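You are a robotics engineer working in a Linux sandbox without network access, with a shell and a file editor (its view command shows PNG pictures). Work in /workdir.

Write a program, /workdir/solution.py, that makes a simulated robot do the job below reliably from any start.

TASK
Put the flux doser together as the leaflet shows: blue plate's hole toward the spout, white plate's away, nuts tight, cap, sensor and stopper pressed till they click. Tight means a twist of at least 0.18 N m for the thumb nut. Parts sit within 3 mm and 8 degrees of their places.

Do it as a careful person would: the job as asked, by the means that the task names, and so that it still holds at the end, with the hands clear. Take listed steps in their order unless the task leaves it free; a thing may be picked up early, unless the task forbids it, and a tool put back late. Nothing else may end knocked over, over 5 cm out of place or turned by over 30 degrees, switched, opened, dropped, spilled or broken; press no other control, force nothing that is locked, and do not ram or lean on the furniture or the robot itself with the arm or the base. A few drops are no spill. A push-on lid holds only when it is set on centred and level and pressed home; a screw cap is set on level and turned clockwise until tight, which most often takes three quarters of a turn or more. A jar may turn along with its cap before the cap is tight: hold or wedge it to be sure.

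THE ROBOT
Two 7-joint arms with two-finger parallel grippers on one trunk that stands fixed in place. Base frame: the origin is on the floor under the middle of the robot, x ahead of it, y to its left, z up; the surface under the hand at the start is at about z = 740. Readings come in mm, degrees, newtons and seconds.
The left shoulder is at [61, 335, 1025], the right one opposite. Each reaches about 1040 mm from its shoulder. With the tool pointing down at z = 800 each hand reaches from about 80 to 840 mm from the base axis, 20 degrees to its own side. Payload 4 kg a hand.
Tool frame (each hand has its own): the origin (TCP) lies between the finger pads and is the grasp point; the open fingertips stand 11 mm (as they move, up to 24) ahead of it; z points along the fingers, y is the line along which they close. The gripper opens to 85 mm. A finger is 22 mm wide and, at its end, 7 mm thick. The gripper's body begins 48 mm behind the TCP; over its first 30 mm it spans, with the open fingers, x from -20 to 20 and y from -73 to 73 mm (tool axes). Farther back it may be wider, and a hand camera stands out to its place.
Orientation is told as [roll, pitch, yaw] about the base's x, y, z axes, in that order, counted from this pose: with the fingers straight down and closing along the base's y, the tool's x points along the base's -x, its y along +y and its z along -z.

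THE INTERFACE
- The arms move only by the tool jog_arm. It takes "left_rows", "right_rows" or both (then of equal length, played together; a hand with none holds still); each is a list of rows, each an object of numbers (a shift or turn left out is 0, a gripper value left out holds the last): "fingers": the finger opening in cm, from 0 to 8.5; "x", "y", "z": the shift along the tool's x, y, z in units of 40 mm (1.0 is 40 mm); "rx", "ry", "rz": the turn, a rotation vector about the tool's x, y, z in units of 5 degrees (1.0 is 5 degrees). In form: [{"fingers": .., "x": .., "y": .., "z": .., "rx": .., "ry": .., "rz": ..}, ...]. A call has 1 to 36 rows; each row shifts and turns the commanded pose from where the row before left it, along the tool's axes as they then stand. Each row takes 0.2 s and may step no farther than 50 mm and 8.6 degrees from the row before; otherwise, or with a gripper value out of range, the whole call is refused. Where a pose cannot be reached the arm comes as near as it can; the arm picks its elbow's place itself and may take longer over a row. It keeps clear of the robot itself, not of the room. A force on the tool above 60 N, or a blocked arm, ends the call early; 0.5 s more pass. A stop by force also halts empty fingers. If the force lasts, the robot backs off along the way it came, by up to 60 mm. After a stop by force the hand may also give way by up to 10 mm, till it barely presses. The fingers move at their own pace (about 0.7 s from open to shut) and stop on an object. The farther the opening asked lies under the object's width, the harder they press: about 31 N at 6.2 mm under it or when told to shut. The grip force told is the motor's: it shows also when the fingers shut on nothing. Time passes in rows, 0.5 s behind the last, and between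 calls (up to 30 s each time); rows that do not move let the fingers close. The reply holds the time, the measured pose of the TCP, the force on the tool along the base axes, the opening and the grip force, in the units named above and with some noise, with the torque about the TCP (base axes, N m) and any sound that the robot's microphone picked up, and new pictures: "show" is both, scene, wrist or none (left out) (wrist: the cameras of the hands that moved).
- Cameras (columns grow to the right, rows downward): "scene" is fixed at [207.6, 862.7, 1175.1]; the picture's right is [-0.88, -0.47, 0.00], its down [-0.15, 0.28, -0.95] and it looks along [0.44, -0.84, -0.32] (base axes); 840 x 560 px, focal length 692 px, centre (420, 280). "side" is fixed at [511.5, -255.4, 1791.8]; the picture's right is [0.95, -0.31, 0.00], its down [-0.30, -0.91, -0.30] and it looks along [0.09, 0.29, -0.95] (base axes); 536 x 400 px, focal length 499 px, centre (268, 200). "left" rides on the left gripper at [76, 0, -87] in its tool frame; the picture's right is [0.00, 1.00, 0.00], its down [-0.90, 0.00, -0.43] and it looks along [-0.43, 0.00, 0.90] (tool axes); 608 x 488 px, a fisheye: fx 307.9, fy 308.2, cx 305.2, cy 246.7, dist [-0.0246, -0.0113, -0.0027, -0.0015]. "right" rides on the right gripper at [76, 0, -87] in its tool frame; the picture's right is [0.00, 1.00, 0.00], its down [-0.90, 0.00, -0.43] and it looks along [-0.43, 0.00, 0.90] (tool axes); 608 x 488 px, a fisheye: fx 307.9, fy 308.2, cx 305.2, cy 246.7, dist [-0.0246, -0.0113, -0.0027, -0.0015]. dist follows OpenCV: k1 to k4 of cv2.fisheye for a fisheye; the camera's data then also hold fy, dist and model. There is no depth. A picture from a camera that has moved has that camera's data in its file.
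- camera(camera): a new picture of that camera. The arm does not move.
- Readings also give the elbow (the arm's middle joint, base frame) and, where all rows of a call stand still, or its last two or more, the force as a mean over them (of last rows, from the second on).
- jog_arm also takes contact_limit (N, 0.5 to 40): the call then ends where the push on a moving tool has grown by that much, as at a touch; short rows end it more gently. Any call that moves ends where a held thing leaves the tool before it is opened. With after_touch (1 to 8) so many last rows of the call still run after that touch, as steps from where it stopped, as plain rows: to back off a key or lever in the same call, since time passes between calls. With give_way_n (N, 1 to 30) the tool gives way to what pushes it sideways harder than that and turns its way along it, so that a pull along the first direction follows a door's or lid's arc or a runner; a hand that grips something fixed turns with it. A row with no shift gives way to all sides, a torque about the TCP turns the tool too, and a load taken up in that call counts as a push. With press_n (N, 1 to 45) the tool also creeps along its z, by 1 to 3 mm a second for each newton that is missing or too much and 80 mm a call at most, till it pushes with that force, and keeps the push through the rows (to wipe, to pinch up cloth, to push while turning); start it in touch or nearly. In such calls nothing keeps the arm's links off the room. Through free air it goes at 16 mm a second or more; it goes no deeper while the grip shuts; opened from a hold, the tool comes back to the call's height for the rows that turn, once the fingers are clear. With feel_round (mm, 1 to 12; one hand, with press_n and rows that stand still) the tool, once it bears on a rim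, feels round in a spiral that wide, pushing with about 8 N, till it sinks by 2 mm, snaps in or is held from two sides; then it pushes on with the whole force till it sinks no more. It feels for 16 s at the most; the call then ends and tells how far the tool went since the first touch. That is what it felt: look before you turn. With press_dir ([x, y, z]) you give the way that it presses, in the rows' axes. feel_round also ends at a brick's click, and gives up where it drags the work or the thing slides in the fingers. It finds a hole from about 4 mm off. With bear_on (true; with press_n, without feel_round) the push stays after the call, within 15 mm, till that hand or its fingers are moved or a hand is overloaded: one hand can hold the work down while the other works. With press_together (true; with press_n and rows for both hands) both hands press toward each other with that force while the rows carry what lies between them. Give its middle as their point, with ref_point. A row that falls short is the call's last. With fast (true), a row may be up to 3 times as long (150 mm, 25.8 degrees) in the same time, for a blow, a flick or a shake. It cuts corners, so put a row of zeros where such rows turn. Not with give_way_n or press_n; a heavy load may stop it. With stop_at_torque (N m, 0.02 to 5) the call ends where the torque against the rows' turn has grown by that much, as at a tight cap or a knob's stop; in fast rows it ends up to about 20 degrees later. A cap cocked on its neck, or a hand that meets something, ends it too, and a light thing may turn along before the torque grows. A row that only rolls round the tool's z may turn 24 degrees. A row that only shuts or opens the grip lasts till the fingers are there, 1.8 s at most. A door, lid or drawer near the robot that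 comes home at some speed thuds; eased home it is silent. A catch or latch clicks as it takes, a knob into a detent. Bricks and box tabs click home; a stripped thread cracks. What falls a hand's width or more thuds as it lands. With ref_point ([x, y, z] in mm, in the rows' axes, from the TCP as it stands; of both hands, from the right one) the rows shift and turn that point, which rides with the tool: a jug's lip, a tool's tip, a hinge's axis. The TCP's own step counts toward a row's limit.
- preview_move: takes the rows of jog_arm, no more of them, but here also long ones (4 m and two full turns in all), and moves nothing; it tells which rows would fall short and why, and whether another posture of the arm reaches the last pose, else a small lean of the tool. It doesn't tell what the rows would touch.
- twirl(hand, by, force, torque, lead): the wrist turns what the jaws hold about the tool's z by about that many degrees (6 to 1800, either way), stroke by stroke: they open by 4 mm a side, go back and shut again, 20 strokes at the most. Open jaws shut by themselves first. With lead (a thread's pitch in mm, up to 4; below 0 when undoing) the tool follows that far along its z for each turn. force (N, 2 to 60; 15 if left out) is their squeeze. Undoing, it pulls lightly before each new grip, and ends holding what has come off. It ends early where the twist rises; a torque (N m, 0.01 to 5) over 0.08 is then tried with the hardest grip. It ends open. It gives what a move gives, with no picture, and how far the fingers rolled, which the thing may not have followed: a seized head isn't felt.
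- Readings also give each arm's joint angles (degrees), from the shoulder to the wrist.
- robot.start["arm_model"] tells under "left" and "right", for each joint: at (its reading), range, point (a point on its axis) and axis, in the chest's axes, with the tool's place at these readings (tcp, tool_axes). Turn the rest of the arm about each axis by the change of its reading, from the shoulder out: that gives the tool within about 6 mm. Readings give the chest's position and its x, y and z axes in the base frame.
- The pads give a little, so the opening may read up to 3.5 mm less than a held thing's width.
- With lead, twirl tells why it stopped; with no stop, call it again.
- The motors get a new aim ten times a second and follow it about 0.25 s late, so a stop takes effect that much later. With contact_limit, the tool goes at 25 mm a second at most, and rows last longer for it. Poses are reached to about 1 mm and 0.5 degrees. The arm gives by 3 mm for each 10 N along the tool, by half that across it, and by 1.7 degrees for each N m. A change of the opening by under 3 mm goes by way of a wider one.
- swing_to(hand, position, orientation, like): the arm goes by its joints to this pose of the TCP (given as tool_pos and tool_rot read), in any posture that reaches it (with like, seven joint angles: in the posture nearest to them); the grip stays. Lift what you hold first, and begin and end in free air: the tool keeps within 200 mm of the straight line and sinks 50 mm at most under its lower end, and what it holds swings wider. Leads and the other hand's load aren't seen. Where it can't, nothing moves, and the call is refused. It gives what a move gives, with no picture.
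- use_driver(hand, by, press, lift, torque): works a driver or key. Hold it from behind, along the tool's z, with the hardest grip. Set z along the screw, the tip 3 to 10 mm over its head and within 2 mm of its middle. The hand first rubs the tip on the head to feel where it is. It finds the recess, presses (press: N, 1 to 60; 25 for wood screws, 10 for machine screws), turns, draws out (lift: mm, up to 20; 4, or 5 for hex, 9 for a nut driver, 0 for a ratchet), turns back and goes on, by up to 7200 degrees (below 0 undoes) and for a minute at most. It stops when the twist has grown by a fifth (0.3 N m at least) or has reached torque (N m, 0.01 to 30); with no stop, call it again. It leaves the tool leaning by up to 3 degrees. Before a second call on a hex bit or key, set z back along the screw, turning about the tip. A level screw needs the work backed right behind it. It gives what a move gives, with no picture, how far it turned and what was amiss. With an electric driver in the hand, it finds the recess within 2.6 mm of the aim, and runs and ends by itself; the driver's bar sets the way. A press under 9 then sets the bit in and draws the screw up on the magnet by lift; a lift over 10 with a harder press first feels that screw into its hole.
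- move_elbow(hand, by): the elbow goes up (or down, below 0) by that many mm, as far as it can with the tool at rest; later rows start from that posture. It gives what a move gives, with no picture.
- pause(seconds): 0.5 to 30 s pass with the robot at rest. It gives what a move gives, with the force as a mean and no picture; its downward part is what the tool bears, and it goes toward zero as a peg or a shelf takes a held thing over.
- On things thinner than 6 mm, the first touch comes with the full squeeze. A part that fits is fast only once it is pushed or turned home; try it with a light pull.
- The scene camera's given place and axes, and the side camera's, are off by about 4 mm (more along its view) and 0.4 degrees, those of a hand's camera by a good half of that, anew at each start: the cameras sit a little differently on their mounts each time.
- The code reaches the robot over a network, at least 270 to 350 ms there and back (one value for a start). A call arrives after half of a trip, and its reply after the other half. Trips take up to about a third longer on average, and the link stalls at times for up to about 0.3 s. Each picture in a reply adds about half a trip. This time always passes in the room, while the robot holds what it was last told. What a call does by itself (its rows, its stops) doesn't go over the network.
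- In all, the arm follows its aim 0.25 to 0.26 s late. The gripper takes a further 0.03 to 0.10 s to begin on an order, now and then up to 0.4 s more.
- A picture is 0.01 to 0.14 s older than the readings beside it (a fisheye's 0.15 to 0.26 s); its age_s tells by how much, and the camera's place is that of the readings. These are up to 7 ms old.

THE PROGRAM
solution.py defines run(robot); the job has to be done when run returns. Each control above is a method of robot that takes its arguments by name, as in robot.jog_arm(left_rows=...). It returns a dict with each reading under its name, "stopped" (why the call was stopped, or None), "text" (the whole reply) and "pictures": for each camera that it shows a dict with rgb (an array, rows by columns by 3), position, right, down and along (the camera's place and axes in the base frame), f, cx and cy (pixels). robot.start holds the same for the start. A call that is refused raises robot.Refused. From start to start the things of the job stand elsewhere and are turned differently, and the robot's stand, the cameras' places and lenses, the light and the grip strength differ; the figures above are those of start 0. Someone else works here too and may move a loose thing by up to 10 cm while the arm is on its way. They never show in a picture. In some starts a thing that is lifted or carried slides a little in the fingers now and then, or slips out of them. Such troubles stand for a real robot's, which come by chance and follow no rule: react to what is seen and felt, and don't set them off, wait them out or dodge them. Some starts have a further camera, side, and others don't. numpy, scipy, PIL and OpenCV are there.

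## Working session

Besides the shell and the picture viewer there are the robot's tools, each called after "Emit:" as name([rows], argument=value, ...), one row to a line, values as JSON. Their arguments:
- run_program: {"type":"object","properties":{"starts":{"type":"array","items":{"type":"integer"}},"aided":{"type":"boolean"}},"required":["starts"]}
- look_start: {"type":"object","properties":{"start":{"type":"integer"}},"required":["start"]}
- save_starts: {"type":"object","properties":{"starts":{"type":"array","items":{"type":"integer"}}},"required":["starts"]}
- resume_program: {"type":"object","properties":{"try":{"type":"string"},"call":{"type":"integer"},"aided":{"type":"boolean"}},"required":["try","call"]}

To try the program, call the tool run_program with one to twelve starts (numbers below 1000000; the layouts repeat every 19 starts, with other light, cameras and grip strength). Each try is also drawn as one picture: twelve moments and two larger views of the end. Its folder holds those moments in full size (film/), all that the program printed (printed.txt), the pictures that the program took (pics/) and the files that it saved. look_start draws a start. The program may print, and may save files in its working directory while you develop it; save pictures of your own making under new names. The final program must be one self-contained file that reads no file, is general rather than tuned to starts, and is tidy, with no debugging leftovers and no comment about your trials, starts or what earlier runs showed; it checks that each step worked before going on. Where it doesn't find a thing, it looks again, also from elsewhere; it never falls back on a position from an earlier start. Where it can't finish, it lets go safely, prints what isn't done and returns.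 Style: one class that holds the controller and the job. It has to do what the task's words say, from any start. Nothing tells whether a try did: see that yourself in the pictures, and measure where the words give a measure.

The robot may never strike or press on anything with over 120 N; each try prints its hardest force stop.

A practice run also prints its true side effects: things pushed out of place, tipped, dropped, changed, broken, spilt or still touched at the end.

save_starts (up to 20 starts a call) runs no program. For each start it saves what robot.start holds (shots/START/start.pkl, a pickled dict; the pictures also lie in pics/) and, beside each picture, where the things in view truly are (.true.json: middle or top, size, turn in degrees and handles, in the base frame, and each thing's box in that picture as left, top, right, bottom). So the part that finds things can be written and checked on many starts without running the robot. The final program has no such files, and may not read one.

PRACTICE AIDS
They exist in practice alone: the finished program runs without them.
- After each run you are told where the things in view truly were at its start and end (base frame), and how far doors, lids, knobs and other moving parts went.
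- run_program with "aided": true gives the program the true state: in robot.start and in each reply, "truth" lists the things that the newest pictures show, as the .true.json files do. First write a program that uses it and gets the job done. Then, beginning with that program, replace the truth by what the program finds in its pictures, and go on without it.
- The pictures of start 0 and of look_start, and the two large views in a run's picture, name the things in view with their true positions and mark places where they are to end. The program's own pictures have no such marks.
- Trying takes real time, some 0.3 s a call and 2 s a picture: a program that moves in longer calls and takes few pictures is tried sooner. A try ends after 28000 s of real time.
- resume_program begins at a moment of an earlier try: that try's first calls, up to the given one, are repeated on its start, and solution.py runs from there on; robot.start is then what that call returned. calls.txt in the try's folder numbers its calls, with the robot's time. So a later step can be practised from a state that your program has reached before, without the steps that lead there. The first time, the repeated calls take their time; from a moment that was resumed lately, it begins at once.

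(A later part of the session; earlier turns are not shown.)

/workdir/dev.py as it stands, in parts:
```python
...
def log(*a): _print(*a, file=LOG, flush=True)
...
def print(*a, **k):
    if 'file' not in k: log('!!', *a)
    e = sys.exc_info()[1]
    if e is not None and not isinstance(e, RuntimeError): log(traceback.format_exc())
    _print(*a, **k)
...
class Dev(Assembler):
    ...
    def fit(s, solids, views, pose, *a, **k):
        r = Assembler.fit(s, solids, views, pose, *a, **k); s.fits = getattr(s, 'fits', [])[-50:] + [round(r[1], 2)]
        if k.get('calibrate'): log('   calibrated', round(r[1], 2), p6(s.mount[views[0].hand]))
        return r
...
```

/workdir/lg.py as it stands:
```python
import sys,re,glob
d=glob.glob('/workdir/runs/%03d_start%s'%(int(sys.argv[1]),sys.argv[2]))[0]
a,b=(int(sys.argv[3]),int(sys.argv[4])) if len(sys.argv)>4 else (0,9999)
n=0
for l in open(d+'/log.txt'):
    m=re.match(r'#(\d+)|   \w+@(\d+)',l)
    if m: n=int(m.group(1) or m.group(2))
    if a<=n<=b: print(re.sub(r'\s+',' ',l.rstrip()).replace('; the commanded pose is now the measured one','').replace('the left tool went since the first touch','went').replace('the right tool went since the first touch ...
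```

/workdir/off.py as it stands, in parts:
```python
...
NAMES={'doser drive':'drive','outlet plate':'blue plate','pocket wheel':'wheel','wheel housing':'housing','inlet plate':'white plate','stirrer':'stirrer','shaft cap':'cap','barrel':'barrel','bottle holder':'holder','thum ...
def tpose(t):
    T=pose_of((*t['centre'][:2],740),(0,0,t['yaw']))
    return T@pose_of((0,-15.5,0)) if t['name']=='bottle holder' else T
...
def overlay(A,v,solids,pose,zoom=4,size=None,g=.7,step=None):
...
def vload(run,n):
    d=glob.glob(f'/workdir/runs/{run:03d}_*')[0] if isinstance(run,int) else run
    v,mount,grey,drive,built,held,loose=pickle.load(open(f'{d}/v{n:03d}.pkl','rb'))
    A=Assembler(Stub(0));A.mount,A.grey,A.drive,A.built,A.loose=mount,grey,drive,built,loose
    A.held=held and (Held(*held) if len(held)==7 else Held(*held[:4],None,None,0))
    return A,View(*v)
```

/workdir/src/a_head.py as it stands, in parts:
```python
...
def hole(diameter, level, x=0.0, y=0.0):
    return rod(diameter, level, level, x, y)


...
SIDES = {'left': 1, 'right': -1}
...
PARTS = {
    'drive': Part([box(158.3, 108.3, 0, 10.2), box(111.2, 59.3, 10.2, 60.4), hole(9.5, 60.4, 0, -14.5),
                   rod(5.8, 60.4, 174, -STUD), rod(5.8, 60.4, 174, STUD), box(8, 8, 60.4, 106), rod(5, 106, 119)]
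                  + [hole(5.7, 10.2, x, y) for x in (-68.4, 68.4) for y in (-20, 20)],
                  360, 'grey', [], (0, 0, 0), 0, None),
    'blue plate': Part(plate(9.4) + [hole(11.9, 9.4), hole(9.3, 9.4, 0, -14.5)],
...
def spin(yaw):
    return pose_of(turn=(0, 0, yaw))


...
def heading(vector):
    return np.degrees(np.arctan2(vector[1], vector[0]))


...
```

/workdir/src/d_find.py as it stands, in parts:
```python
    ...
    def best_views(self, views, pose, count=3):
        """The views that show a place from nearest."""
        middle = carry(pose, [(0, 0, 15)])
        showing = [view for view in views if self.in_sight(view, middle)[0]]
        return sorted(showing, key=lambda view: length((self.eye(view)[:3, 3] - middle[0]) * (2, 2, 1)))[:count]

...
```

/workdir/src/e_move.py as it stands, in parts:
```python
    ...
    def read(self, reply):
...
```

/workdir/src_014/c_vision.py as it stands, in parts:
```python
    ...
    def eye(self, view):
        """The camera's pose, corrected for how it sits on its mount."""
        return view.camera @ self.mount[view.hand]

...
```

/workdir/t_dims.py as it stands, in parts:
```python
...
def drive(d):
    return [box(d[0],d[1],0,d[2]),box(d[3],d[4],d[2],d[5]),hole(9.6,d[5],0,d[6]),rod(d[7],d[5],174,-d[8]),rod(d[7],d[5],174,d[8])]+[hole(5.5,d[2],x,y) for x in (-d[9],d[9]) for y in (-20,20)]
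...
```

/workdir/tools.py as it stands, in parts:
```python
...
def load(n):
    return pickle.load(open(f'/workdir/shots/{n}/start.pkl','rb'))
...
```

Emit:
run_program(starts=[65,66,67,68,69,70,71,72,73,74,75,76], aided=true)

```text
start 65: the program ran to its end; ended at 783 s after 239 calls; force stops 0; side effects: none; picture: runs/015_start65/film.png
truly, at the start (base frame, mm): doser drive middle [536.0, 64.0, 829.0], turned 125.0 degrees; outlet plate middle [554.0, 221.0, 745.0], turned -2.0 degrees; pocket wheel middle [567.0, 351.0, 746.0], turned 24.0 degrees; wheel housing middle [663.0, 239.0, 746.0], turned -85.0 degrees; inlet plate middle [766.0, 140.0, 748.0], turned -90.0 degrees; stirrer middle [386.0, 305.0, 748.0], turned -176.0 degrees; barrel middle [487.0, -143.0, 767.0], turned -81.0 degrees; bottle holder middle [641.0, -108.0, 747.0], turned 175.0 degrees; shaft cap middle [851.0, 313.0, 747.0], turned -82.0 degrees; thumb nut middle [744.0, 30.0, 748.0], turned 142.0 degrees; thumb nut middle [603.0, -311.0, 748.0], turned -156.0 degrees; level sensor middle [693.0, 112.0, 769.0], turned 163.0 degrees; dust stopper middle [681.0, -23.0, 755.0], turned -179.0 degrees
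truly, at the end (base frame, mm): doser drive middle [536.0, 64.0, 829.0], turned 125.0 degrees; outlet plate middle [536.0, 64.0, 807.0], turned 125.0 degrees; pocket wheel middle [536.0, 64.0, 818.0], turned 35.0 degrees; wheel housing middle [537.0, 63.0, 818.0], turned -55.0 degrees; inlet plate middle [536.0, 64.0, 832.0], turned 124.0 degrees; stirrer middle [537.0, 64.0, 842.0], turned -145.0 degrees; barrel middle [537.0, 64.0, 862.0], turned -62.0 degrees; bottle holder middle [523.0, 55.0, 896.0], turned 124.0 degrees; shaft cap middle [536.0, 64.0, 858.0], turned -106.0 degrees; thumb nut middle [562.0, 27.0, 911.0], turned 47.0 degrees; thumb nut middle [511.0, 101.0, 911.0], turned -111.0 degrees; level sensor middle [501.0, 40.0, 920.0], turned 167.0 degrees; dust stopper middle [536.0, 64.0, 908.0], turned -114.0 degrees; mask middle [583.0, 470.0, 748.0], turned -90.0 degrees; mask middle [573.0, 555.0, 748.0], turned -90.0 degrees; mask middle [673.0, 465.0, 748.0], turned -90.0 degrees
The flux doser is assembled.

start 66: the program ran to its end; ended at 556 s after 172 calls; force stops 0; side effects: xd holder is still touched; picture: runs/015_start66/film.png
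truly, at the start (base frame, mm): doser drive middle [645.0, -96.0, 829.0], turned -148.0 degrees; outlet plate middle [447.0, 71.0, 745.0], turned -123.0 degrees; pocket wheel middle [777.0, 304.0, 746.0], turned -71.0 degrees; wheel housing middle [623.0, 133.0, 746.0], turned -82.0 degrees; inlet plate middle [715.0, 71.0, 748.0], turned -89.0 degrees; stirrer middle [717.0, 216.0, 748.0], turned 176.0 degrees; barrel middle [403.0, -419.0, 767.0], turned 8.0 degrees; bottle holder middle [385.0, -177.0, 747.0], turned 172.0 degrees; shaft cap middle [652.0, 241.0, 747.0], turned -159.0 degrees; thumb nut middle [827.0, -333.0, 748.0], turned 170.0 degrees; thumb nut middle [653.0, -310.0, 748.0], turned -5.0 degrees; level sensor middle [570.0, -339.0, 769.0], turned -35.0 degrees; dust stopper middle [549.0, -266.0, 755.0], turned 130.0 degrees; mask middle [533.0, 320.0, 748.0], turned -90.0 degrees; mask middle [623.0, 315.0, 748.0], turned -90.0 degrees
truly, at the end (base frame, mm): doser drive middle [645.0, -96.0, 829.0], turned -148.0 degrees; outlet plate middle [645.0, -95.0, 807.0], turned 32.0 degrees; pocket wheel middle [646.0, -96.0, 818.0], turned -58.0 degrees; wheel housing middle [646.0, -95.0, 818.0], turned 33.0 degrees; inlet plate middle [646.0, -96.0, 832.0], turned 33.0 degrees; stirrer middle [646.0, -96.0, 842.0], turned -143.0 degrees; barrel middle [646.0, -96.0, 862.0], turned 41.0 degrees; bottle holder middle [640.0, -83.0, 940.0], turned 32.0 degrees; shaft cap middle [645.0, -96.0, 858.0], turned -126.0 degrees; thumb nut middle [827.0, -333.0, 748.0], turned 170.0 degrees; thumb nut middle [653.0, -310.0, 748.0], turned -5.0 degrees; level sensor middle [570.0, -339.0, 769.0], turned -35.0 degrees; dust stopper middle [549.0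, -266.0, 755.0], turned 130.0 degrees; parts block middle [733.0, -265.0, 749.0], turned -90.0 degrees; flux doser leaflet middle [882.0, -70.0, 873.0], turned -91.0 degrees; mask middle [523.0, 405.0, 748.0], turned -90.0 degrees
Trouble: something is in the way at the blue plate.
Trouble: the stirrer slipped out of the fingers.
Traceback (most recent call last):
  File "solution.py", line 1444, in run
    if k > 1: return A.assemble()
                     ~~~~~~~~~~^^
  File "solution.py", line 1319, in assemble
    while steps and self.persist(*steps[0][1:]):
                    ~~~~~~~~~~~~^^^^^^^^^^^^^^^
  File "solution.py", line 1404, in persist
    t = _time.process_time(); r = Assembler.persist(s, step, attempts)
                                  ~~~~~~~~~~~~~~~~~^^^^^^^^^^^^^^^^^^^
  File "solution.py", line 1297, in persist
    if step():
       ~~~~^^
  File "solution.py", line 1199, in install
    self.mount_held()
    ~~~~~~~~~~~~~~~^^
  File "solution.py", line 1161, in mount_held
    home = self.aim()
  File "solution.py", line 1402, in aim
    home = Assembler.aim(s); log('   home', t6(home)); return home
  File "solution.py", line 1130, in aim
    if not self.track_drive(view, [(part.solids, view.tool @ self.held.pose)]) and self.troubles < 2:
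           ~~~~~~~~~~~~~~~~^^^^^^^^^^^^^^^^^^^^^^^^^^^^^^^^^^^^^^^^^^^^^^^^^^^
  File "solution.py", line 1378, in track_drive
    log('   drive@%d' % s.robot.n, r, (s.drive - p)[:2, 3], '%.2f' % turn_of(inverse(p) @ s.drive)[2], 'shares', s.fits[0], max(s.fits), s.true_of('drive', s.drive)[10:26]); return r
                                                                                                                 ~~~~~~^^^
IndexError: list index out of range

start 67: the program ran to its end; ended at 849 s after 249 calls; force stops 0; side effects: none; picture: runs/015_start67/film.png
truly, at the start (base frame, mm): doser drive middle [577.0, -102.0, 829.0], turned -87.0 degrees; outlet plate middle [452.0, 70.0, 745.0], turned 173.0 degrees; pocket wheel middle [468.0, 162.0, 746.0], turned 138.0 degrees; wheel housing middle [749.0, 241.0, 746.0], turned -16.0 degrees; inlet plate middle [632.0, 124.0, 748.0], turned 47.0 degrees; stirrer middle [721.0, -10.0, 748.0], turned 22.0 degrees; barrel middle [400.0, -319.0, 767.0], turned 2.0 degrees; bottle holder middle [585.0, -341.0, 747.0], turned -29.0 degrees; shaft cap middle [665.0, -204.0, 747.0], turned -174.0 degrees; thumb nut middle [452.0, -214.0, 748.0], turned 160.0 degrees; thumb nut middle [775.0, -356.0, 748.0], turned 117.0 degrees; level sensor middle [597.0, -226.0, 769.0], turned -39.0 degrees; dust stopper middle [690.0, -138.0, 755.0], turned -135.0 degrees; parts block middle [733.0, -265.0, 749.0], turned -90.0 degrees
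truly, at the end (base frame, mm): doser drive middle [577.0, -102.0, 829.0], turned -87.0 degrees; outlet plate middle [577.0, -102.0, 807.0], turned -86.0 degrees; wheel housing middle [577.0, -102.0, 818.0], turned 94.0 degrees; inlet plate middle [577.0, -102.0, 832.0], turned -87.0 degrees; stirrer middle [577.0, -101.0, 842.0], turned 3.0 degrees; barrel middle [577.0, -102.0, 862.0], turned 65.0 degrees; bottle holder middle [592.0, -100.0, 896.0], turned -87.0 degrees; shaft cap middle [577.0, -102.0, 858.0], turned -127.0 degrees; thumb nut middle [574.0, -57.0, 911.0], turned 95.0 degrees; thumb nut middle [580.0, -147.0, 911.0], turned 134.0 degrees; level sensor middle [619.0, -99.0, 920.0], turned -35.0 degrees; dust stopper middle [577.0, -101.0, 908.0], turned -86.0 degrees; mask middle [523.0, 405.0, 748.0], turned -90.0 degrees; mask middle [533.0, 320.0, 748.0], turned -90.0 degrees; mask middle [613.0, 400.0, 748.0], turned -90.0 degrees; mask middle [623.0, 315.0, 748.0], turned -90.0 degrees
Trouble: the blue plate slipped out of the fingers.
Trouble: the white plate slipped out of the fingers.
The flux doser is assembled.

start 68: the program ran to its end; ended at 823 s after 236 calls; force stops 0; side effects: none; picture: runs/015_start68/film.png
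truly, at the start (base frame, mm): doser drive middle [476.0, -199.0, 829.0], turned -170.0 degrees; outlet plate middle [465.0, 75.0, 745.0], turned 168.0 degrees; pocket wheel middle [607.0, 60.0, 746.0], turned 97.0 degrees; wheel housing middle [666.0, 178.0, 746.0], turned -50.0 degrees; inlet plate middle [654.0, -15.0, 748.0], turned -1.0 degrees; stirrer middle [514.0, 270.0, 748.0], turned -53.0 degrees; barrel middle [503.0, -423.0, 767.0], turned -151.0 degrees; bottle holder middle [435.0, -54.0, 747.0], turned -160.0 degrees; shaft cap middle [769.0, 260.0, 747.0], turned -120.0 degrees; thumb nut middle [610.0, -292.0, 748.0], turned -119.0 degrees; thumb nut middle [608.0, -196.0, 748.0], turned -63.0 degrees; level sensor middle [611.0, -101.0, 769.0], turned -26.0 degrees; dust stopper middle [810.0, -307.0, 755.0], turned -7.0 degrees
truly, at the end (base frame, mm): doser drive middle [476.0, -198.0, 829.0], turned -169.0 degrees; outlet plate middle [476.0, -197.0, 807.0], turned 11.0 degrees; pocket wheel middle [476.0, -198.0, 818.0], turned 101.0 degrees; wheel housing middle [476.0, -198.0, 818.0], turned -169.0 degrees; inlet plate middle [476.0, -197.0, 832.0], turned 11.0 degrees; stirrer middle [476.0, -198.0, 842.0], turned -79.0 degrees; barrel middle [476.0, -197.0, 862.0], turned -111.0 degrees; bottle holder middle [473.0, -182.0, 896.0], turned 11.0 degrees; shaft cap middle [476.0, -198.0, 858.0], turned -138.0 degrees; thumb nut middle [520.0, -189.0, 911.0], turned -119.0 degrees; thumb nut middle [432.0, -206.0, 911.0], turned -132.0 degrees; level sensor middle [469.0, -156.0, 920.0], turned 0.0 degrees; dust stopper middle [476.0, -198.0, 908.0], turned 2.0 degrees; mask middle [523.0, 455.0, 748.0], turned -90.0 degrees; mask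 middle [533.0, 370.0, 748.0], turned -90.0 degrees; mask middle [613.0, 450.0, 748.0], turned -90.0 degrees
Trouble: something is in the way at the holder.
The flux doser is assembled.

start 69: the program ran to its end; ended at 370 s after 135 calls; force stops 0; side effects: xd holder is still touched; picture: runs/015_start69/film.png
truly, at the start (base frame, mm): doser drive middle [542.0, 69.0, 829.0], turned -177.0 degrees; outlet plate middle [530.0, 215.0, 745.0], turned 56.0 degrees; pocket wheel middle [840.0, 283.0, 746.0], turned -128.0 degrees; wheel housing middle [686.0, 167.0, 746.0], turned 76.0 degrees; inlet plate middle [773.0, 131.0, 748.0], turned -88.0 degrees; stirrer middle [703.0, -87.0, 748.0], turned -118.0 degrees; barrel middle [489.0, -123.0, 767.0], turned -81.0 degrees; bottle holder middle [530.0, -341.0, 747.0], turned 115.0 degrees; shaft cap middle [748.0, 292.0, 747.0], turned -13.0 degrees; thumb nut middle [634.0, -168.0, 748.0], turned -121.0 degrees; thumb nut middle [836.0, -364.0, 748.0], turned 50.0 degrees; level sensor middle [570.0, -20.0, 769.0], turned 152.0 degrees; dust stopper middle [654.0, -262.0, 755.0], turned 89.0 degrees; mask middle [583.0, 370.0, 748.0], turned -90.0 degrees
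truly, at the end (base frame, mm): doser drive middle [542.0, 69.0, 829.0], turned -177.0 degrees; outlet plate middle [543.0, 69.0, 807.0], turned -177.0 degrees; pocket wheel middle [542.0, 69.0, 818.0], turned -176.0 degrees; wheel housing middle [541.0, 68.0, 818.0], turned -177.0 degrees; inlet plate middle [542.0, 68.0, 832.0], turned -177.0 degrees; stirrer middle [542.0, 69.0, 842.0], turned -87.0 degrees; barrel middle [542.0, 68.0, 862.0], turned -63.0 degrees; bottle holder middle [545.0, 52.0, 939.0], turned -177.0 degrees; shaft cap middle [542.0, 69.0, 858.0], turned -40.0 degrees; thumb nut middle [634.0, -168.0, 748.0], turned -121.0 degrees; thumb nut middle [836.0, -364.0, 748.0], turned 50.0 degrees; level sensor middle [570.0, -20.0, 769.0], turned 152.0 degrees; dust stopper middle [654.0, -262.0, 755.0], turned 89.0 degrees; mask middle [583.0, 370.0, 748.0], turned -90.0 degrees; mask middle [573.0, 455.0, 748.0], turned -90.0 degrees; mask middle [673.0, 365.0, 748.0], turned -90.0 degrees
Traceback (most recent call last):
  File "solution.py", line 1444, in run
    if k > 1: return A.assemble()
                     ~~~~~~~~~~^^
  File "solution.py", line 1319, in assemble
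    while steps and self.persist(*steps[0][1:]):
                    ~~~~~~~~~~~~^^^^^^^^^^^^^^^
  File "solution.py", line 1404, in persist
    t = _time.process_time(); r = Assembler.persist(s, step, attempts)
                                  ~~~~~~~~~~~~~~~~~^^^^^^^^^^^^^^^^^^^
  File "solution.py", line 1297, in persist
    if step():
       ~~~~^^
  File "solution.py", line 1199, in install
    self.mount_held()
    ~~~~~~~~~~~~~~~^^
  File "solution.py", line 1161, in mount_held
    home = self.aim()
  File "solution.py", line 1402, in aim
    home = Assembler.aim(s); log('   home', t6(home)); return home
  File "solution.py", line 1130, in aim
    if not self.track_drive(view, [(part.solids, view.tool @ self.held.pose)]) and self.troubles < 2:
           ~~~~~~~~~~~~~~~~^^^^^^^^^^^^^^^^^^^^^^^^^^^^^^^^^^^^^^^^^^^^^^^^^^^
  File "solution.py", line 1378, in track_drive
    log('   drive@%d' % s.robot.n, r, (s.drive - p)[:2, 3], '%.2f' % turn_of(inverse(p) @ s.drive)[2], 'shares', s.fits[0], max(s.fits), s.true_of('drive', s.drive)[10:26]); return r
                                                                                                                 ~~~~~~^^^
IndexError: list index out of range

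start 70: the program ran to its end; ended at 392 s after 128 calls; force stops 0; side effects: xd holder is still touched; picture: runs/015_start70/film.png
truly, at the start (base frame, mm): doser drive middle [635.0, -42.0, 829.0], turned -87.0 degrees; outlet plate middle [429.0, 203.0, 745.0], turned 77.0 degrees; pocket wheel middle [522.0, 19.0, 746.0], turned -79.0 degrees; wheel housing middle [632.0, 149.0, 746.0], turned -144.0 degrees; inlet plate middle [765.0, 147.0, 748.0], turned -90.0 degrees; stirrer middle [624.0, 254.0, 748.0], turned 29.0 degrees; barrel middle [750.0, -389.0, 767.0], turned -41.0 degrees; bottle holder middle [620.0, -261.0, 747.0], turned 85.0 degrees; shaft cap middle [890.0, 294.0, 747.0], turned 131.0 degrees; thumb nut middle [448.0, -366.0, 748.0], turned 19.0 degrees; thumb nut middle [604.0, -390.0, 748.0], turned -5.0 degrees; level sensor middle [782.0, -48.0, 769.0], turned -94.0 degrees; dust stopper middle [713.0, -255.0, 755.0], turned 34.0 degrees; mask middle [583.0, 370.0, 748.0], turned -90.0 degrees; parts block middle [783.0, -215.0, 749.0], turned -90.0 degrees
truly, at the end (base frame, mm): doser drive middle [635.0, -42.0, 829.0], turned -87.0 degrees; outlet plate middle [635.0, -42.0, 807.0], turned -87.0 degrees; pocket wheel middle [634.0, -41.0, 818.0], turned -87.0 degrees; wheel housing middle [635.0, -42.0, 818.0], turned -87.0 degrees; inlet plate middle [635.0, -41.0, 832.0], turned -86.0 degrees; stirrer middle [635.0, -42.0, 842.0], turned 4.0 degrees; barrel middle [635.0, -41.0, 862.0], turned 23.0 degrees; bottle holder middle [650.0, -41.0, 939.0], turned -86.0 degrees; shaft cap middle [635.0, -42.0, 858.0], turned 149.0 degrees; thumb nut middle [448.0, -366.0, 748.0], turned 19.0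 degrees; thumb nut middle [604.0, -390.0, 748.0], turned -5.0 degrees; level sensor middle [782.0, -48.0, 769.0], turned -94.0 degrees; dust stopper middle [713.0, -255.0, 755.0], turned 34.0 degrees; parts block middle [783.0, -215.0, 749.0], turned -90.0 degrees; flux doser leaflet middle [926.0, -112.0, 873.0], turned -90.0 degrees; mask middle [573.0, 455.0, 748.0], turned -90.0 degrees
Traceback (most recent call last):
  File "solution.py", line 1444, in run
    if k > 1: return A.assemble()
                     ~~~~~~~~~~^^
  File "solution.py", line 1319, in assemble
    while steps and self.persist(*steps[0][1:]):
                    ~~~~~~~~~~~~^^^^^^^^^^^^^^^
  File "solution.py", line 1404, in persist
    t = _time.process_time(); r = Assembler.persist(s, step, attempts)
                                  ~~~~~~~~~~~~~~~~~^^^^^^^^^^^^^^^^^^^
  File "solution.py", line 1297, in persist
    if step():
       ~~~~^^
  File "solution.py", line 1199, in install
    self.mount_held()
    ~~~~~~~~~~~~~~~^^
  File "solution.py", line 1161, in mount_held
    home = self.aim()
  File "solution.py", line 1402, in aim
    home = Assembler.aim(s); log('   home', t6(home)); return home
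  File "solution.py", line 1130, in aim
    if not self.track_drive(view, [(part.solids, view.tool @ self.held.pose)]) and self.troubles < 2:
           ~~~~~~~~~~~~~~~~^^^^^^^^^^^^^^^^^^^^^^^^^^^^^^^^^^^^^^^^^^^^^^^^^^^
  File "solution.py", line 1378, in track_drive
    log('   drive@%d' % s.robot.n, r, (s.drive - p)[:2, 3], '%.2f' % turn_of(inverse(p) @ s.drive)[2], 'shares', s.fits[0], max(s.fits), s.true_of('drive', s.drive)[10:26]); return r
                                                                                                                 ~~~~~~^^^
IndexError: list index out of range

start 71: the program ran to its end; ended at 420 s after 148 calls; force stops 0; side effects: xd holder is still touched; picture: runs/015_start71/film.png
truly, at the start (base frame, mm): doser drive middle [665.0, 86.0, 829.0], turned -82.0 degrees; outlet plate middle [631.0, 349.0, 745.0], turned 106.0 degrees; pocket wheel middle [415.0, 123.0, 746.0], turned 10.0 degrees; wheel housing middle [806.0, 120.0, 746.0], turned -46.0 degrees; inlet plate middle [875.0, 407.0, 748.0], turned -85.0 degrees; stirrer middle [752.0, 337.0, 748.0], turned -123.0 degrees; barrel middle [582.0, -69.0, 767.0], turned 131.0 degrees; bottle holder middle [719.0, -148.0, 747.0], turned -13.0 degrees; shaft cap middle [716.0, 463.0, 747.0], turned 105.0 degrees; thumb nut middle [425.0, -67.0, 748.0], turned -146.0 degrees; thumb nut middle [536.0, 102.0, 748.0], turned -175.0 degrees; level sensor middle [655.0, 234.0, 769.0], turned -90.0 degrees; dust stopper middle [768.0, -287.0, 755.0], turned -21.0 degrees
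truly, at the end (base frame, mm): doser drive middle [665.0, 86.0, 829.0], turned -82.0 degrees; outlet plate middle [665.0, 86.0, 807.0], turned -81.0 degrees; pocket wheel middle [665.0, 86.0, 818.0], turned 9.0 degrees; wheel housing middle [665.0, 87.0, 818.0], turned 98.0 degrees; inlet plate middle [665.0, 87.0, 832.0], turned -81.0 degrees; stirrer middle [664.0, 86.0, 842.0], turned -172.0 degrees; barrel middle [664.0, 87.0, 862.0], turned 124.0 degrees; bottle holder middle [680.0, 90.0, 941.0], turned -81.0 degrees; shaft cap middle [665.0, 86.0, 858.0], turned -22.0 degrees; thumb nut middle [425.0, -67.0, 748.0], turned -146.0 degrees; thumb nut middle [536.0, 102.0, 748.0], turned -175.0 degrees; level sensor middle [655.0, 234.0, 769.0], turned -90.0 degrees; dust stopper middle [768.0, -287.0, 755.0], turned -21.0 degrees; parts block middle [833.0, -65.0, 749.0], turned -90.0 degrees; flux doser leaflet middle [982.0, 95.0, 873.0], turned -90.0 degrees
Traceback (most recent call last):
  File "solution.py", line 1444, in run
    if k > 1: return A.assemble()
                     ~~~~~~~~~~^^
  File "solution.py", line 1319, in assemble
    while steps and self.persist(*steps[0][1:]):
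                    ~~~~~~~~~~~~^^^^^^^^^^^^^^^
  File "solution.py", line 1404, in persist
    t = _time.process_time(); r = Assembler.persist(s, step, attempts)
                                  ~~~~~~~~~~~~~~~~~^^^^^^^^^^^^^^^^^^^
  File "solution.py", line 1297, in persist
    if step():
       ~~~~^^
  File "solution.py", line 1199, in install
    self.mount_held()
    ~~~~~~~~~~~~~~~^^
  File "solution.py", line 1161, in mount_held
    home = self.aim()
  File "solution.py", line 1402, in aim
    home = Assembler.aim(s); log('   home', t6(home)); return home
  File "solution.py", line 1130, in aim
    if not self.track_drive(view, [(part.solids, view.tool @ self.held.pose)]) and self.troubles < 2:
           ~~~~~~~~~~~~~~~~^^^^^^^^^^^^^^^^^^^^^^^^^^^^^^^^^^^^^^^^^^^^^^^^^^^
  File "solution.py", line 1378, in track_drive
    log('   drive@%d' % s.robot.n, r, (s.drive - p)[:2, 3], '%.2f' % turn_of(inverse(p) @ s.drive)[2], 'shares', s.fits[0], max(s.fits), s.true_of('drive', s.drive)[10:26]); return r
                                                                                                                 ~~~~~~^^^
IndexError: list index out of range

start 72: the program ran to its end; ended at 798 s after 255 calls; force stops 0; side effects: none; picture: runs/015_start72/film.png
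truly, at the start (base frame, mm): doser drive middle [564.0, 94.0, 829.0], turned 92.0 degrees; outlet plate middle [551.0, 252.0, 745.0], turned 87.0 degrees; pocket wheel middle [490.0, 422.0, 746.0], turned -149.0 degrees; wheel housing middle [380.0, 170.0, 746.0], turned 21.0 degrees; inlet plate middle [383.0, 406.0, 748.0], turned 80.0 degrees; stirrer middle [479.0, 257.0, 748.0], turned -128.0 degrees; barrel middle [680.0, 115.0, 767.0], turned 140.0 degrees; bottle holder middle [571.0, -179.0, 747.0], turned 178.0 degrees; shaft cap middle [760.0, 345.0, 747.0], turned -102.0 degrees; thumb nut middle [451.0, -115.0, 748.0], turned -35.0 degrees; thumb nut middle [357.0, 50.0, 748.0], turned -86.0 degrees; level sensor middle [648.0, 258.0, 769.0], turned 50.0 degrees; dust stopper middle [428.0, -11.0, 755.0], turned 151.0 degrees; parts block middle [733.0, -65.0, 749.0], turned -90.0 degrees
truly, at the end (base frame, mm): doser drive middle [564.0, 94.0, 829.0], turned 92.0 degrees; outlet plate middle [564.0, 93.0, 807.0], turned 93.0 degrees; pocket wheel middle [564.0, 94.0, 818.0], turned -178.0 degrees; wheel housing middle [564.0, 94.0, 818.0], turned -87.0 degrees; inlet plate middle [564.0, 95.0, 832.0], turned 93.0 degrees; stirrer middle [250.0, 35.0, 748.0], turned 109.0 degrees; barrel middle [680.0, 115.0, 767.0], turned 140.0 degrees; bottle holder middle [571.0, -179.0, 747.0], turned 178.0 degrees; shaft cap middle [760.0, 345.0, 747.0], turned -102.0 degrees; thumb nut middle [451.0, -115.0, 748.0], turned -35.0 degrees; thumb nut middle [357.0, 50.0, 748.0], turned -86.0 degrees; level sensor middle [648.0, 258.0, 769.0], turned 50.0 degrees; dust stopper middle [428.0, -11.0, 755.0], turned 151.0 degrees; mask middle [533.0, 520.0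, 748.0], turned -90.0 degrees; mask middle [523.0, 605.0, 748.0], turned -90.0 degrees; mask middle [623.0, 515.0, 748.0], turned -90.0 degrees
Trouble: the fingers missed the stirrer.
Trouble: the stirrer slipped out of the fingers.
Trouble: the stirrer is nowhere to be seen.
Trouble: the stirrer cannot be gripped where it lies.
Trouble: the stirrer cannot be gripped where it lies.
Trouble: the stirrer cannot be gripped where it lies.
Trouble: the stirrer cannot be gripped where it lies.
Trouble: the stirrer cannot be gripped where it lies.
Trouble: the stirrer cannot be gripped where it lies.
Trouble: the stirrer cannot be gripped where it lies.
Trouble: the stirrer cannot be gripped where it lies.
Trouble: the stirrer cannot be gripped where it lies.
Not done: mounting the stirrer, mounting the cap, mounting the barrel, mounting the holder, mounting the first nut, mounting the second nut, tightening the nuts, mounting the stopper, mounting the sensor.

start 73: the program ran to its end; ended at 587 s after 188 calls; force stops 0; side effects: none; picture: runs/015_start73/film.png
truly, at the start (base frame, mm): doser drive middle [537.0, 137.0, 829.0], turned 88.0 degrees; outlet plate middle [432.0, -37.0, 745.0], turned 141.0 degrees; pocket wheel middle [480.0, 302.0, 746.0], turned 159.0 degrees; wheel housing middle [658.0, 83.0, 746.0], turned -93.0 degrees; inlet plate middle [754.0, 102.0, 748.0], turned 116.0 degrees; stirrer middle [913.0, 334.0, 748.0], turned -171.0 degrees; barrel middle [699.0, -197.0, 767.0], turned 53.0 degrees; bottle holder middle [599.0, -117.0, 747.0], turned 92.0 degrees; shaft cap middle [795.0, 234.0, 747.0], turned -69.0 degrees; thumb nut middle [746.0, -279.0, 748.0], turned -85.0 degrees; thumb nut middle [666.0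, -325.0, 748.0], turned -119.0 degrees; level sensor middle [430.0, -180.0, 769.0], turned -145.0 degrees; dust stopper middle [523.0, -47.0, 755.0], turned -2.0 degrees
truly, at the end (base frame, mm): doser drive middle [537.0, 137.0, 829.0], turned 88.0 degrees; outlet plate middle [432.0, -37.0, 745.0], turned 141.0 degrees; pocket wheel middle [480.0, 302.0, 746.0], turned 159.0 degrees; wheel housing middle [658.0, 83.0, 746.0], turned -93.0 degrees; inlet plate middle [754.0, 102.0, 748.0], turned 116.0 degrees; stirrer middle [655.0, 194.0, 748.0], turned 164.0 degrees; barrel middle [546.0, -15.0, 767.0], turned -144.0 degrees; bottle holder middle [599.0, -117.0, 747.0], turned 92.0 degrees; shaft cap middle [396.0, 105.0, 747.0], turned -79.0 degrees; thumb nut middle [425.0, -166.0, 748.0], turned -17.0 degrees; thumb nut middle [410.0, -256.0, 748.0], turned -90.0 degrees; level sensor middle [501.0, -195.0, 769.0], turned 164.0 degrees; dust stopper middle [696.0, 255.0, 755.0], turned 131.0 degrees; mask middle [583.0, 470.0, 748.0], turned -90.0 degrees; mask middle [573.0, 555.0, 748.0], turned -90.0 degrees; mask middle [673.0, 465.0, 748.0], turned -90.0 degrees
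scenario
stopper True
first nut True
cap True
sensor True
second nut True
barrel True
stirrer True

start 74: the program ran to its end; ended at 825 s after 234 calls; force stops 0; side effects: none; picture: runs/015_start74/film.png
truly, at the start (base frame, mm): doser drive middle [563.0, -27.0, 829.0], turned -110.0 degrees; outlet plate middle [620.0, 150.0, 745.0], turned -50.0 degrees; pocket wheel middle [428.0, 19.0, 746.0], turned -53.0 degrees; wheel housing middle [335.0, 159.0, 746.0], turned 104.0 degrees; inlet plate middle [767.0, 288.0, 748.0], turned 47.0 degrees; stirrer middle [705.0, -31.0, 748.0], turned -34.0 degrees; barrel middle [344.0, -228.0, 767.0], turned 31.0 degrees; bottle holder middle [693.0, -326.0, 747.0], turned 140.0 degrees; shaft cap middle [626.0, 301.0, 747.0], turned 126.0 degrees; thumb nut middle [405.0, -74.0, 748.0], turned 143.0 degrees; thumb nut middle [452.0, -210.0, 748.0], turned -116.0 degrees; level sensor middle [551.0, -165.0, 769.0], turned 35.0 degrees; dust stopper middle [515.0, -388.0, 755.0], turned -43.0 degrees; parts block middle [733.0, -165.0, 749.0], turned -90.0 degrees
truly, at the end (base frame, mm): doser drive middle [563.0, -27.0, 829.0], turned -110.0 degrees; outlet plate middle [563.0, -28.0, 807.0], turned -110.0 degrees; pocket wheel middle [562.0, -27.0, 818.0], turned -110.0 degrees; wheel housing middle [563.0, -27.0, 818.0], turned 70.0 degrees; inlet plate middle [562.0, -27.0, 832.0], turned -110.0 degrees; stirrer middle [563.0, -27.0, 842.0], turned -20.0 degrees; barrel middle [562.0, -27.0, 862.0], turned 56.0 degrees; bottle holder middle [577.0, -32.0, 896.0], turned -110.0 degrees; shaft cap middle [563.0, -27.0, 858.0], turned 44.0 degrees; thumb nut middle [578.0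, 15.0, 911.0], turned 61.0 degrees; thumb nut middle [547.0, -70.0, 911.0], turned -107.0 degrees; level sensor middle [601.0, -41.0, 920.0], turned 46.0 degrees; dust stopper middle [562.0, -27.0, 908.0], turned -3.0 degrees; mask middle [533.0, 420.0, 748.0], turned -90.0 degrees; mask middle [523.0, 505.0, 748.0], turned -90.0 degrees; mask middle [623.0, 415.0, 748.0], turned -90.0 degrees
Trouble: something is in the way at the housing.
The flux doser is assembled.

start 75: the program ran to its end; ended at 663 s after 218 calls; force stops 0; side effects: none; picture: runs/015_start75/film.png
truly, at the start (base frame, mm): doser drive middle [563.0, 95.0, 829.0], turned -90.0 degrees; outlet plate middle [537.0, 298.0, 745.0], turned -156.0 degrees; pocket wheel middle [627.0, 421.0, 746.0], turned -167.0 degrees; wheel housing middle [483.0, 403.0, 746.0], turned -8.0 degrees; inlet plate middle [669.0, 273.0, 748.0], turned -74.0 degrees; stirrer middle [682.0, 172.0, 748.0], turned -12.0 degrees; barrel middle [634.0, -214.0, 767.0], turned -141.0 degrees; bottle holder middle [402.0, 90.0, 747.0], turned 147.0 degrees; shaft cap middle [830.0, 341.0, 747.0], turned -86.0 degrees; thumb nut middle [545.0, -141.0, 748.0], turned 67.0 degrees; thumb nut middle [613.0, -47.0, 748.0], turned -161.0 degrees; level sensor middle [675.0, 46.0, 769.0], turned -122.0 degrees; dust stopper middle [744.0, 88.0, 755.0], turned 1.0 degrees; mask middle [533.0, 520.0, 748.0], turned -90.0 degrees; parts block middle [733.0, -65.0, 749.0], turned -90.0 degrees; mask middle [623.0, 515.0, 748.0], turned -90.0 degrees
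truly, at the end (base frame, mm): doser drive middle [563.0, 95.0, 829.0], turned -90.0 degrees; outlet plate middle [537.0, 298.0, 745.0], turned -156.0 degrees; pocket wheel middle [627.0, 421.0, 746.0], turned -167.0 degrees; wheel housing middle [483.0, 403.0, 746.0], turned -8.0 degrees; inlet plate middle [669.0, 273.0, 748.0], turned -74.0 degrees; stirrer middle [633.0, 93.0, 753.0], turned 121.0 degrees; barrel middle [606.0, -75.0, 767.0], turned -160.0 degrees; bottle holder middle [402.0, 90.0, 747.0], turned 147.0 degrees; shaft cap middle [440.0, -60.0, 747.0], turned 56.0 degrees; thumb nut middle [545.0, -141.0, 748.0], turned 67.0 degrees; thumb nut middle [449.0, -182.0, 748.0], turned -126.0 degrees; level sensor middle [441.0, 210.0, 769.0], turned -59.0 degrees; dust stopper middle [516.0, -60.0, 755.0], turned -10.0 degrees; mask middle [533.0, 520.0, 748.0], turned -90.0 degrees; mask middle [523.0, 605.0, 748.0], turned -90.0 degrees; mask middle [623.0, 515.0, 748.0], turned -90.0 degrees
scenario
Trouble: the cap lies differently than it seemed.
cap True
first nut True
Trouble: the barrel is nowhere to be seen.
barrel True
stopper True
stirrer True
sensor True

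start 76: the program ran to its end; ended at 483 s after 164 calls; force stops 0; side effects: xd holder is still touched; picture: runs/015_start76/film.png
truly, at the start (base frame, mm): doser drive middle [619.0, -35.0, 829.0], turned 101.0 degrees; outlet plate middle [800.0, 396.0, 745.0], turned -27.0 degrees; pocket wheel middle [588.0, 371.0, 746.0], turned -35.0 degrees; wheel housing middle [649.0, 125.0, 746.0], turned 158.0 degrees; inlet plate middle [670.0, 268.0, 748.0], turned -138.0 degrees; stirrer middle [552.0, 291.0, 748.0], turned 84.0 degrees; barrel middle [832.0, -194.0, 767.0], turned -150.0 degrees; bottle holder middle [352.0, -153.0, 747.0], turned 80.0 degrees; shaft cap middle [512.0, 368.0, 747.0], turned 17.0 degrees; thumb nut middle [557.0, 148.0, 748.0], turned -83.0 degrees; thumb nut middle [626.0, -285.0, 748.0], turned -135.0 degrees; level sensor middle [458.0, -66.0, 769.0], turned 21.0 degrees; dust stopper middle [600.0, -174.0, 755.0], turned 46.0 degrees
truly, at the end (base frame, mm): doser drive middle [619.0, -35.0, 829.0], turned 101.0 degrees; outlet plate middle [619.0, -35.0, 807.0], turned 101.0 degrees; pocket wheel middle [619.0, -35.0, 818.0], turned -79.0 degrees; wheel housing middle [619.0, -35.0, 818.0], turned -78.0 degrees; inlet plate middle [619.0, -35.0, 832.0], turned 101.0 degrees; stirrer middle [619.0, -35.0, 842.0], turned 11.0 degrees; barrel middle [618.0, -35.0, 862.0], turned -78.0 degrees; bottle holder middle [605.0, -38.0, 940.0], turned 101.0 degrees; shaft cap middle [619.0, -35.0, 858.0], turned -32.0 degrees; thumb nut middle [557.0, 148.0, 748.0], turned -83.0 degrees; thumb nut middle [626.0, -285.0, 748.0], turned -135.0 degrees; level sensor middle [458.0, -66.0, 769.0],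 turned 21.0 degrees; dust stopper middle [600.0, -174.0, 755.0], turned 46.0 degrees; parts block middle [733.0, -65.0, 749.0], turned -90.0 degrees; flux doser leaflet middle [872.0, 103.0, 873.0], turned -91.0 degrees
Trouble: the housing slipped out of the fingers.
Trouble: the white plate slipped out of the fingers.
Trouble: the barrel slipped out of the fingers.
Traceback (most recent call last):
  File "solution.py", line 1444, in run
    if k > 1: return A.assemble()
                     ~~~~~~~~~~^^
  File "solution.py", line 1319, in assemble
    while steps and self.persist(*steps[0][1:]):
                    ~~~~~~~~~~~~^^^^^^^^^^^^^^^
  File "solution.py", line 1404, in persist
    t = _time.process_time(); r = Assembler.persist(s, step, attempts)
                                  ~~~~~~~~~~~~~~~~~^^^^^^^^^^^^^^^^^^^
  File "solution.py", line 1297, in persist
    if step():
       ~~~~^^
  File "solution.py", line 1199, in install
    self.mount_held()
    ~~~~~~~~~~~~~~~^^
  File "solution.py", line 1161, in mount_held
    home = self.aim()
  File "solution.py", line 1402, in aim
    home = Assembler.aim(s); log('   home', t6(home)); return home
  File "solution.py", line 1130, in aim
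    if not self.track_drive(view, [(part.solids, view.tool @ self.held.pose)]) and self.troubles < 2:
           ~~~~~~~~~~~~~~~~^^^^^^^^^^^^^^^^^^^^^^^^^^^^^^^^^^^^^^^^^^^^^^^^^^^
  File "solution.py", line 1378, in track_drive
    log('   drive@%d' % s.robot.n, r, (s.drive - p)[:2, 3], '%.2f' % turn_of(inverse(p) @ s.drive)[2], 'shares', s.fits[0], max(s.fits), s.true_of('drive', s.drive)[10:26]); return r
                                                                                                                 ~~~~~~^^^
IndexError: list index out of range
```

```bash
cd /workdir && python3 lg.py 15 68 0 46 | grep -v "^#" | cut -c1-140 | head -30; cat > t17.py <<'E'
from off import *
ims=[]
for run in (68,66):
    d=f'/workdir/runs/015_start{run}'
    ns=sorted(int(f[-7:-4]) for f in glob.glob(d+'/v*.pkl'))
    vs=[vload(d,n)[1] for n in ns[:20]]
    A,_=vload(d,ns[21])
    print(heading(A.drive[:,0]))
    for v in (vs[13],vs[18]): ims.append(overlay(A,v,PARTS['drive'].solids,A.drive,zoom=None,size=330,step=6))
    for sub in (vs[:12],vs[12:16],vs[16:20]):
        print([round(A.fit(PARTS['drive'].solids,A.best_views(sub,A.drive),A.drive@spin(y),(4,4,0,0,0,6))[1],3) for y in (0,180)])
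cv2.imwrite('pics/a.png',np.hstack(ims)[...,::-1])
E
export OMP_NUM_THREADS=1 OPENBLAS_NUM_THREADS=1; python3 t17.py
```

```text
 detect@27 drive 0 0.42 [ 472.95 -196.53] TRUE drive off [ 3.1 -2.5 1.5] tilt 0
 calibrated 0.67 [-0.78 0.47 5.16 -0.27 0.1 0.2 ]
 calibrated 0.73 [ 1.53 -3.26 -0.73 -0.07 0.16 -0.2 ]
 detect@45 blue plate 0 0.84 [464.63 74.96] TRUE blue plate off [ 0.4 0. -0.2] tilt 0
 detect@45 wheel 0 0.81 [607.26 60.48] TRUE wheel off [-0.3 -0.5 -0.2] tilt 0
 detect@45 housing 0 0.73 [665.8 177.78] TRUE housing off [ 0.2 0.2 -0.2] tilt 0
 detect@45 white plate 0 0.74 [654.65 -15.22] TRUE white plate off [-0.7 0.2 -0. ] tilt 0
 detect@45 stirrer 0 0.67 [513.6 268.78] TRUE stirrer off [0.4 1.2 0. ] tilt 0
 detect@45 cap 0 0.63 [770.04 260.17] TRUE cap off [-1. -0.2 -1. ] tilt 0
 detect@45 holder 0 0.79 [429.88 -39.95] TRUE holder off [-0.3 0.5 0.1] tilt 0
 detect@45 first nut 0 0.80 [ 609.47 -291.23] TRUE first nut off [ 0.5 -0.8 -0.4] tilt 0
 detect@45 second nut 0 0.82 [ 607.92 -195.51] TRUE second nut off [ 0.1 -0.5 -0.4] tilt 0
 detect@45 stopper 0 0.75 [ 810.23 -306.59] TRUE stopper off [-0.2 -0.4 0.3] tilt 0
 detect@45 sensor 0 0.62 [ 611. -100.98] TRUE sensor off [-0. -0. 0.2] tilt 0
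 detect@45 barrel 0 0.61 [ 504.15 -422.14] TRUE barrel off [-1.2 -0.9 -0.5] tilt 0
CHECKPOINT survey True 45 cpu 28
== pick blue plate 12.9 right [ 15. 0. 22. 0. 0. 180.] at [464.63 74.96 740. ] tilt 0Traceback (most recent call last):
  File "/workdir/t17.py", line 7, in <module>
    A,_=vload(d,ns[21])
        ~~~~~^^^^^^^^^^
  File "/workdir/off.py", line 46, in vload
    A.held=held and (Held(*held) if len(held)==7 else Held(*held[:4],None,None,0))
                                                      ~~~~^^^^^^^^^^^^^^^^^^^^^^^
TypeError: Held.__new__() takes 7 positional arguments but 8 were given
```

View /workdir/pics/a.png

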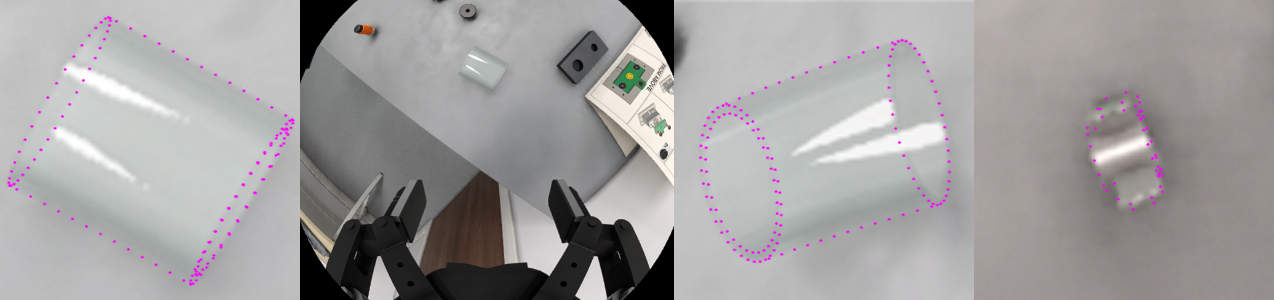

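```bash
cd /workdir && sed -i 's/A.held=held and .*/A.held=held and Held(*(held+(None,None))[:6])/' off.py && export OMP_NUM_THREADS=1 OPENBLAS_NUM_THREADS=1; python3 t17.py
```

```text
10.420969529668827
[0.637, 0.653]
[0.72, 0.738]
[0.721, 0.743]
32.495666020913404
[0.699, 0.71]
[0.757, 0.773]
[0.725, 0.742]
```

View /workdir/pics/a.png

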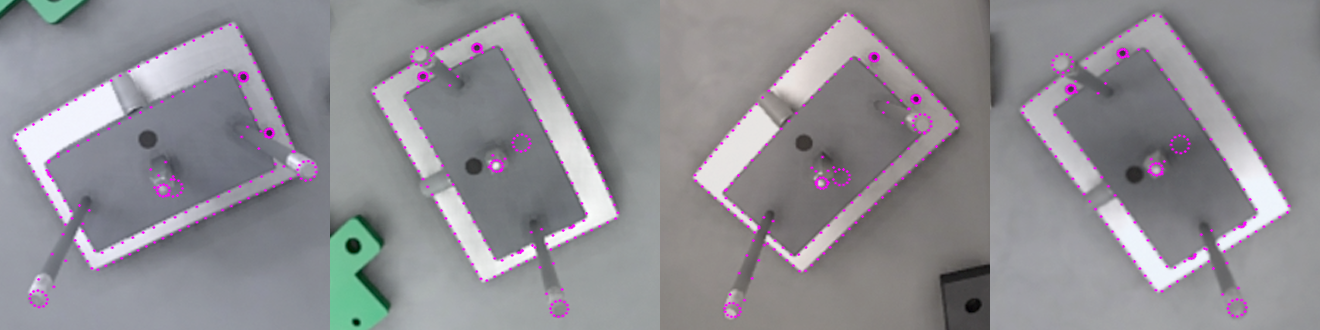

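```bash
cd /workdir && cat > t19.py <<'E'
from off import *
import sys,collections
MARK={'drive':hole(9.5,60.4,0,-14.5),'blue plate':hole(9.3,9.4,0,-14.5),'white plate':hole(9.3,9.4,0,14.5)}
R=collections.defaultdict(list)
def both(A,k,vs,p):
    vs=A.best_views(vs,p)
    p=A.fit(PARTS[k].solids,vs,p,(4,4,0,0,0,6))[0]
    return [A.fit([MARK[k]],vs,q,(.7,.7,0,0,0,0),(2.5,1.5),screens=[(PARTS[k].solids,q)])[1] for q in (p,p@spin(180))]
for d in sorted(glob.glob('/workdir/runs/01[45]_start*')):
    ns=sorted(int(f[-7:-4]) for f in glob.glob(d+'/v*.pkl'))
    vs=[vload(d,n)[1] for n in ns[:20]]
    A,_=vload(d,ns[20]); T={}
    for n in ns[:12]:
        for t in pickle.load(open(f'{d}/t{n:03d}.pkl','rb')) if glob.glob(f'{d}/t{n:03d}.pkl') else []:
            if t['name'] in NAMES: T[NAMES[t['name']]]=tpose(t)
    mount=A.mount; A.mount={h:np.eye(4) for h in SIDES}
    R['drive raw'].append(both(A,'drive',vs[:12],T['drive'])); A.mount=mount
    R['drive cal'].append(both(A,'drive',vs,T['drive']))
    for k in ('blue plate','white plate'): R[k].append(both(A,k,vs,T[k]))
    import re
    for m in re.finditer(r'close@(\d+) .* score 0.[4-9]\d TRUE (blue plate|white plate)',open(d+'/log.txt').read()):
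        n=int(m.group(1)); A,v=vload(d,n)
        t=[t for t in pickle.load(open(f'{d}/t{n:03d}.pkl','rb')) if NAMES.get(t['name'])==m.group(2)][0]
        R[m.group(2)+' close'].append(both(A,m.group(2),[v],tpose(t)))
for k,l in R.items():
    l=np.array(l); print(k,len(l),'right',np.sort(l[:,0])[:4].round(2),'wrong',np.sort(l[:,1])[-4:].round(2),'margin',np.sort(l[:,0]-l[:,1])[:4].round(2))
E
export OMP_NUM_THREADS=1 OPENBLAS_NUM_THREADS=1; python3 t19.py
```

```text
drive raw 24 right [0.19 0.23 0.3  0.32] wrong [0.19 0.19 0.25 0.28] margin [0.05 0.1  0.17 0.2 ]
drive cal 24 right [0.84 0.85 0.9  0.92] wrong [0.14 0.19 0.2  0.21] margin [0.7  0.72 0.73 0.74]
blue plate 24 right [0.72 0.73 0.83 0.84] wrong [0.04 0.04 0.04 0.04] margin [0.7  0.7  0.8  0.81]
white plate 24 right [0.61 0.61 0.63 0.68] wrong [0.35 0.35 0.38 0.44] margin [0.24 0.35 0.36 0.42]
blue plate close 19 right [0.86 0.88 0.89 0.9 ] wrong [0.04 0.05 0.05 0.06] margin [0.81 0.84 0.86 0.87]
white plate close 21 right [0.85 0.86 0.86 0.91] wrong [0.24 0.25 0.25 0.26] margin [0.61 0.62 0.67 0.67]
```

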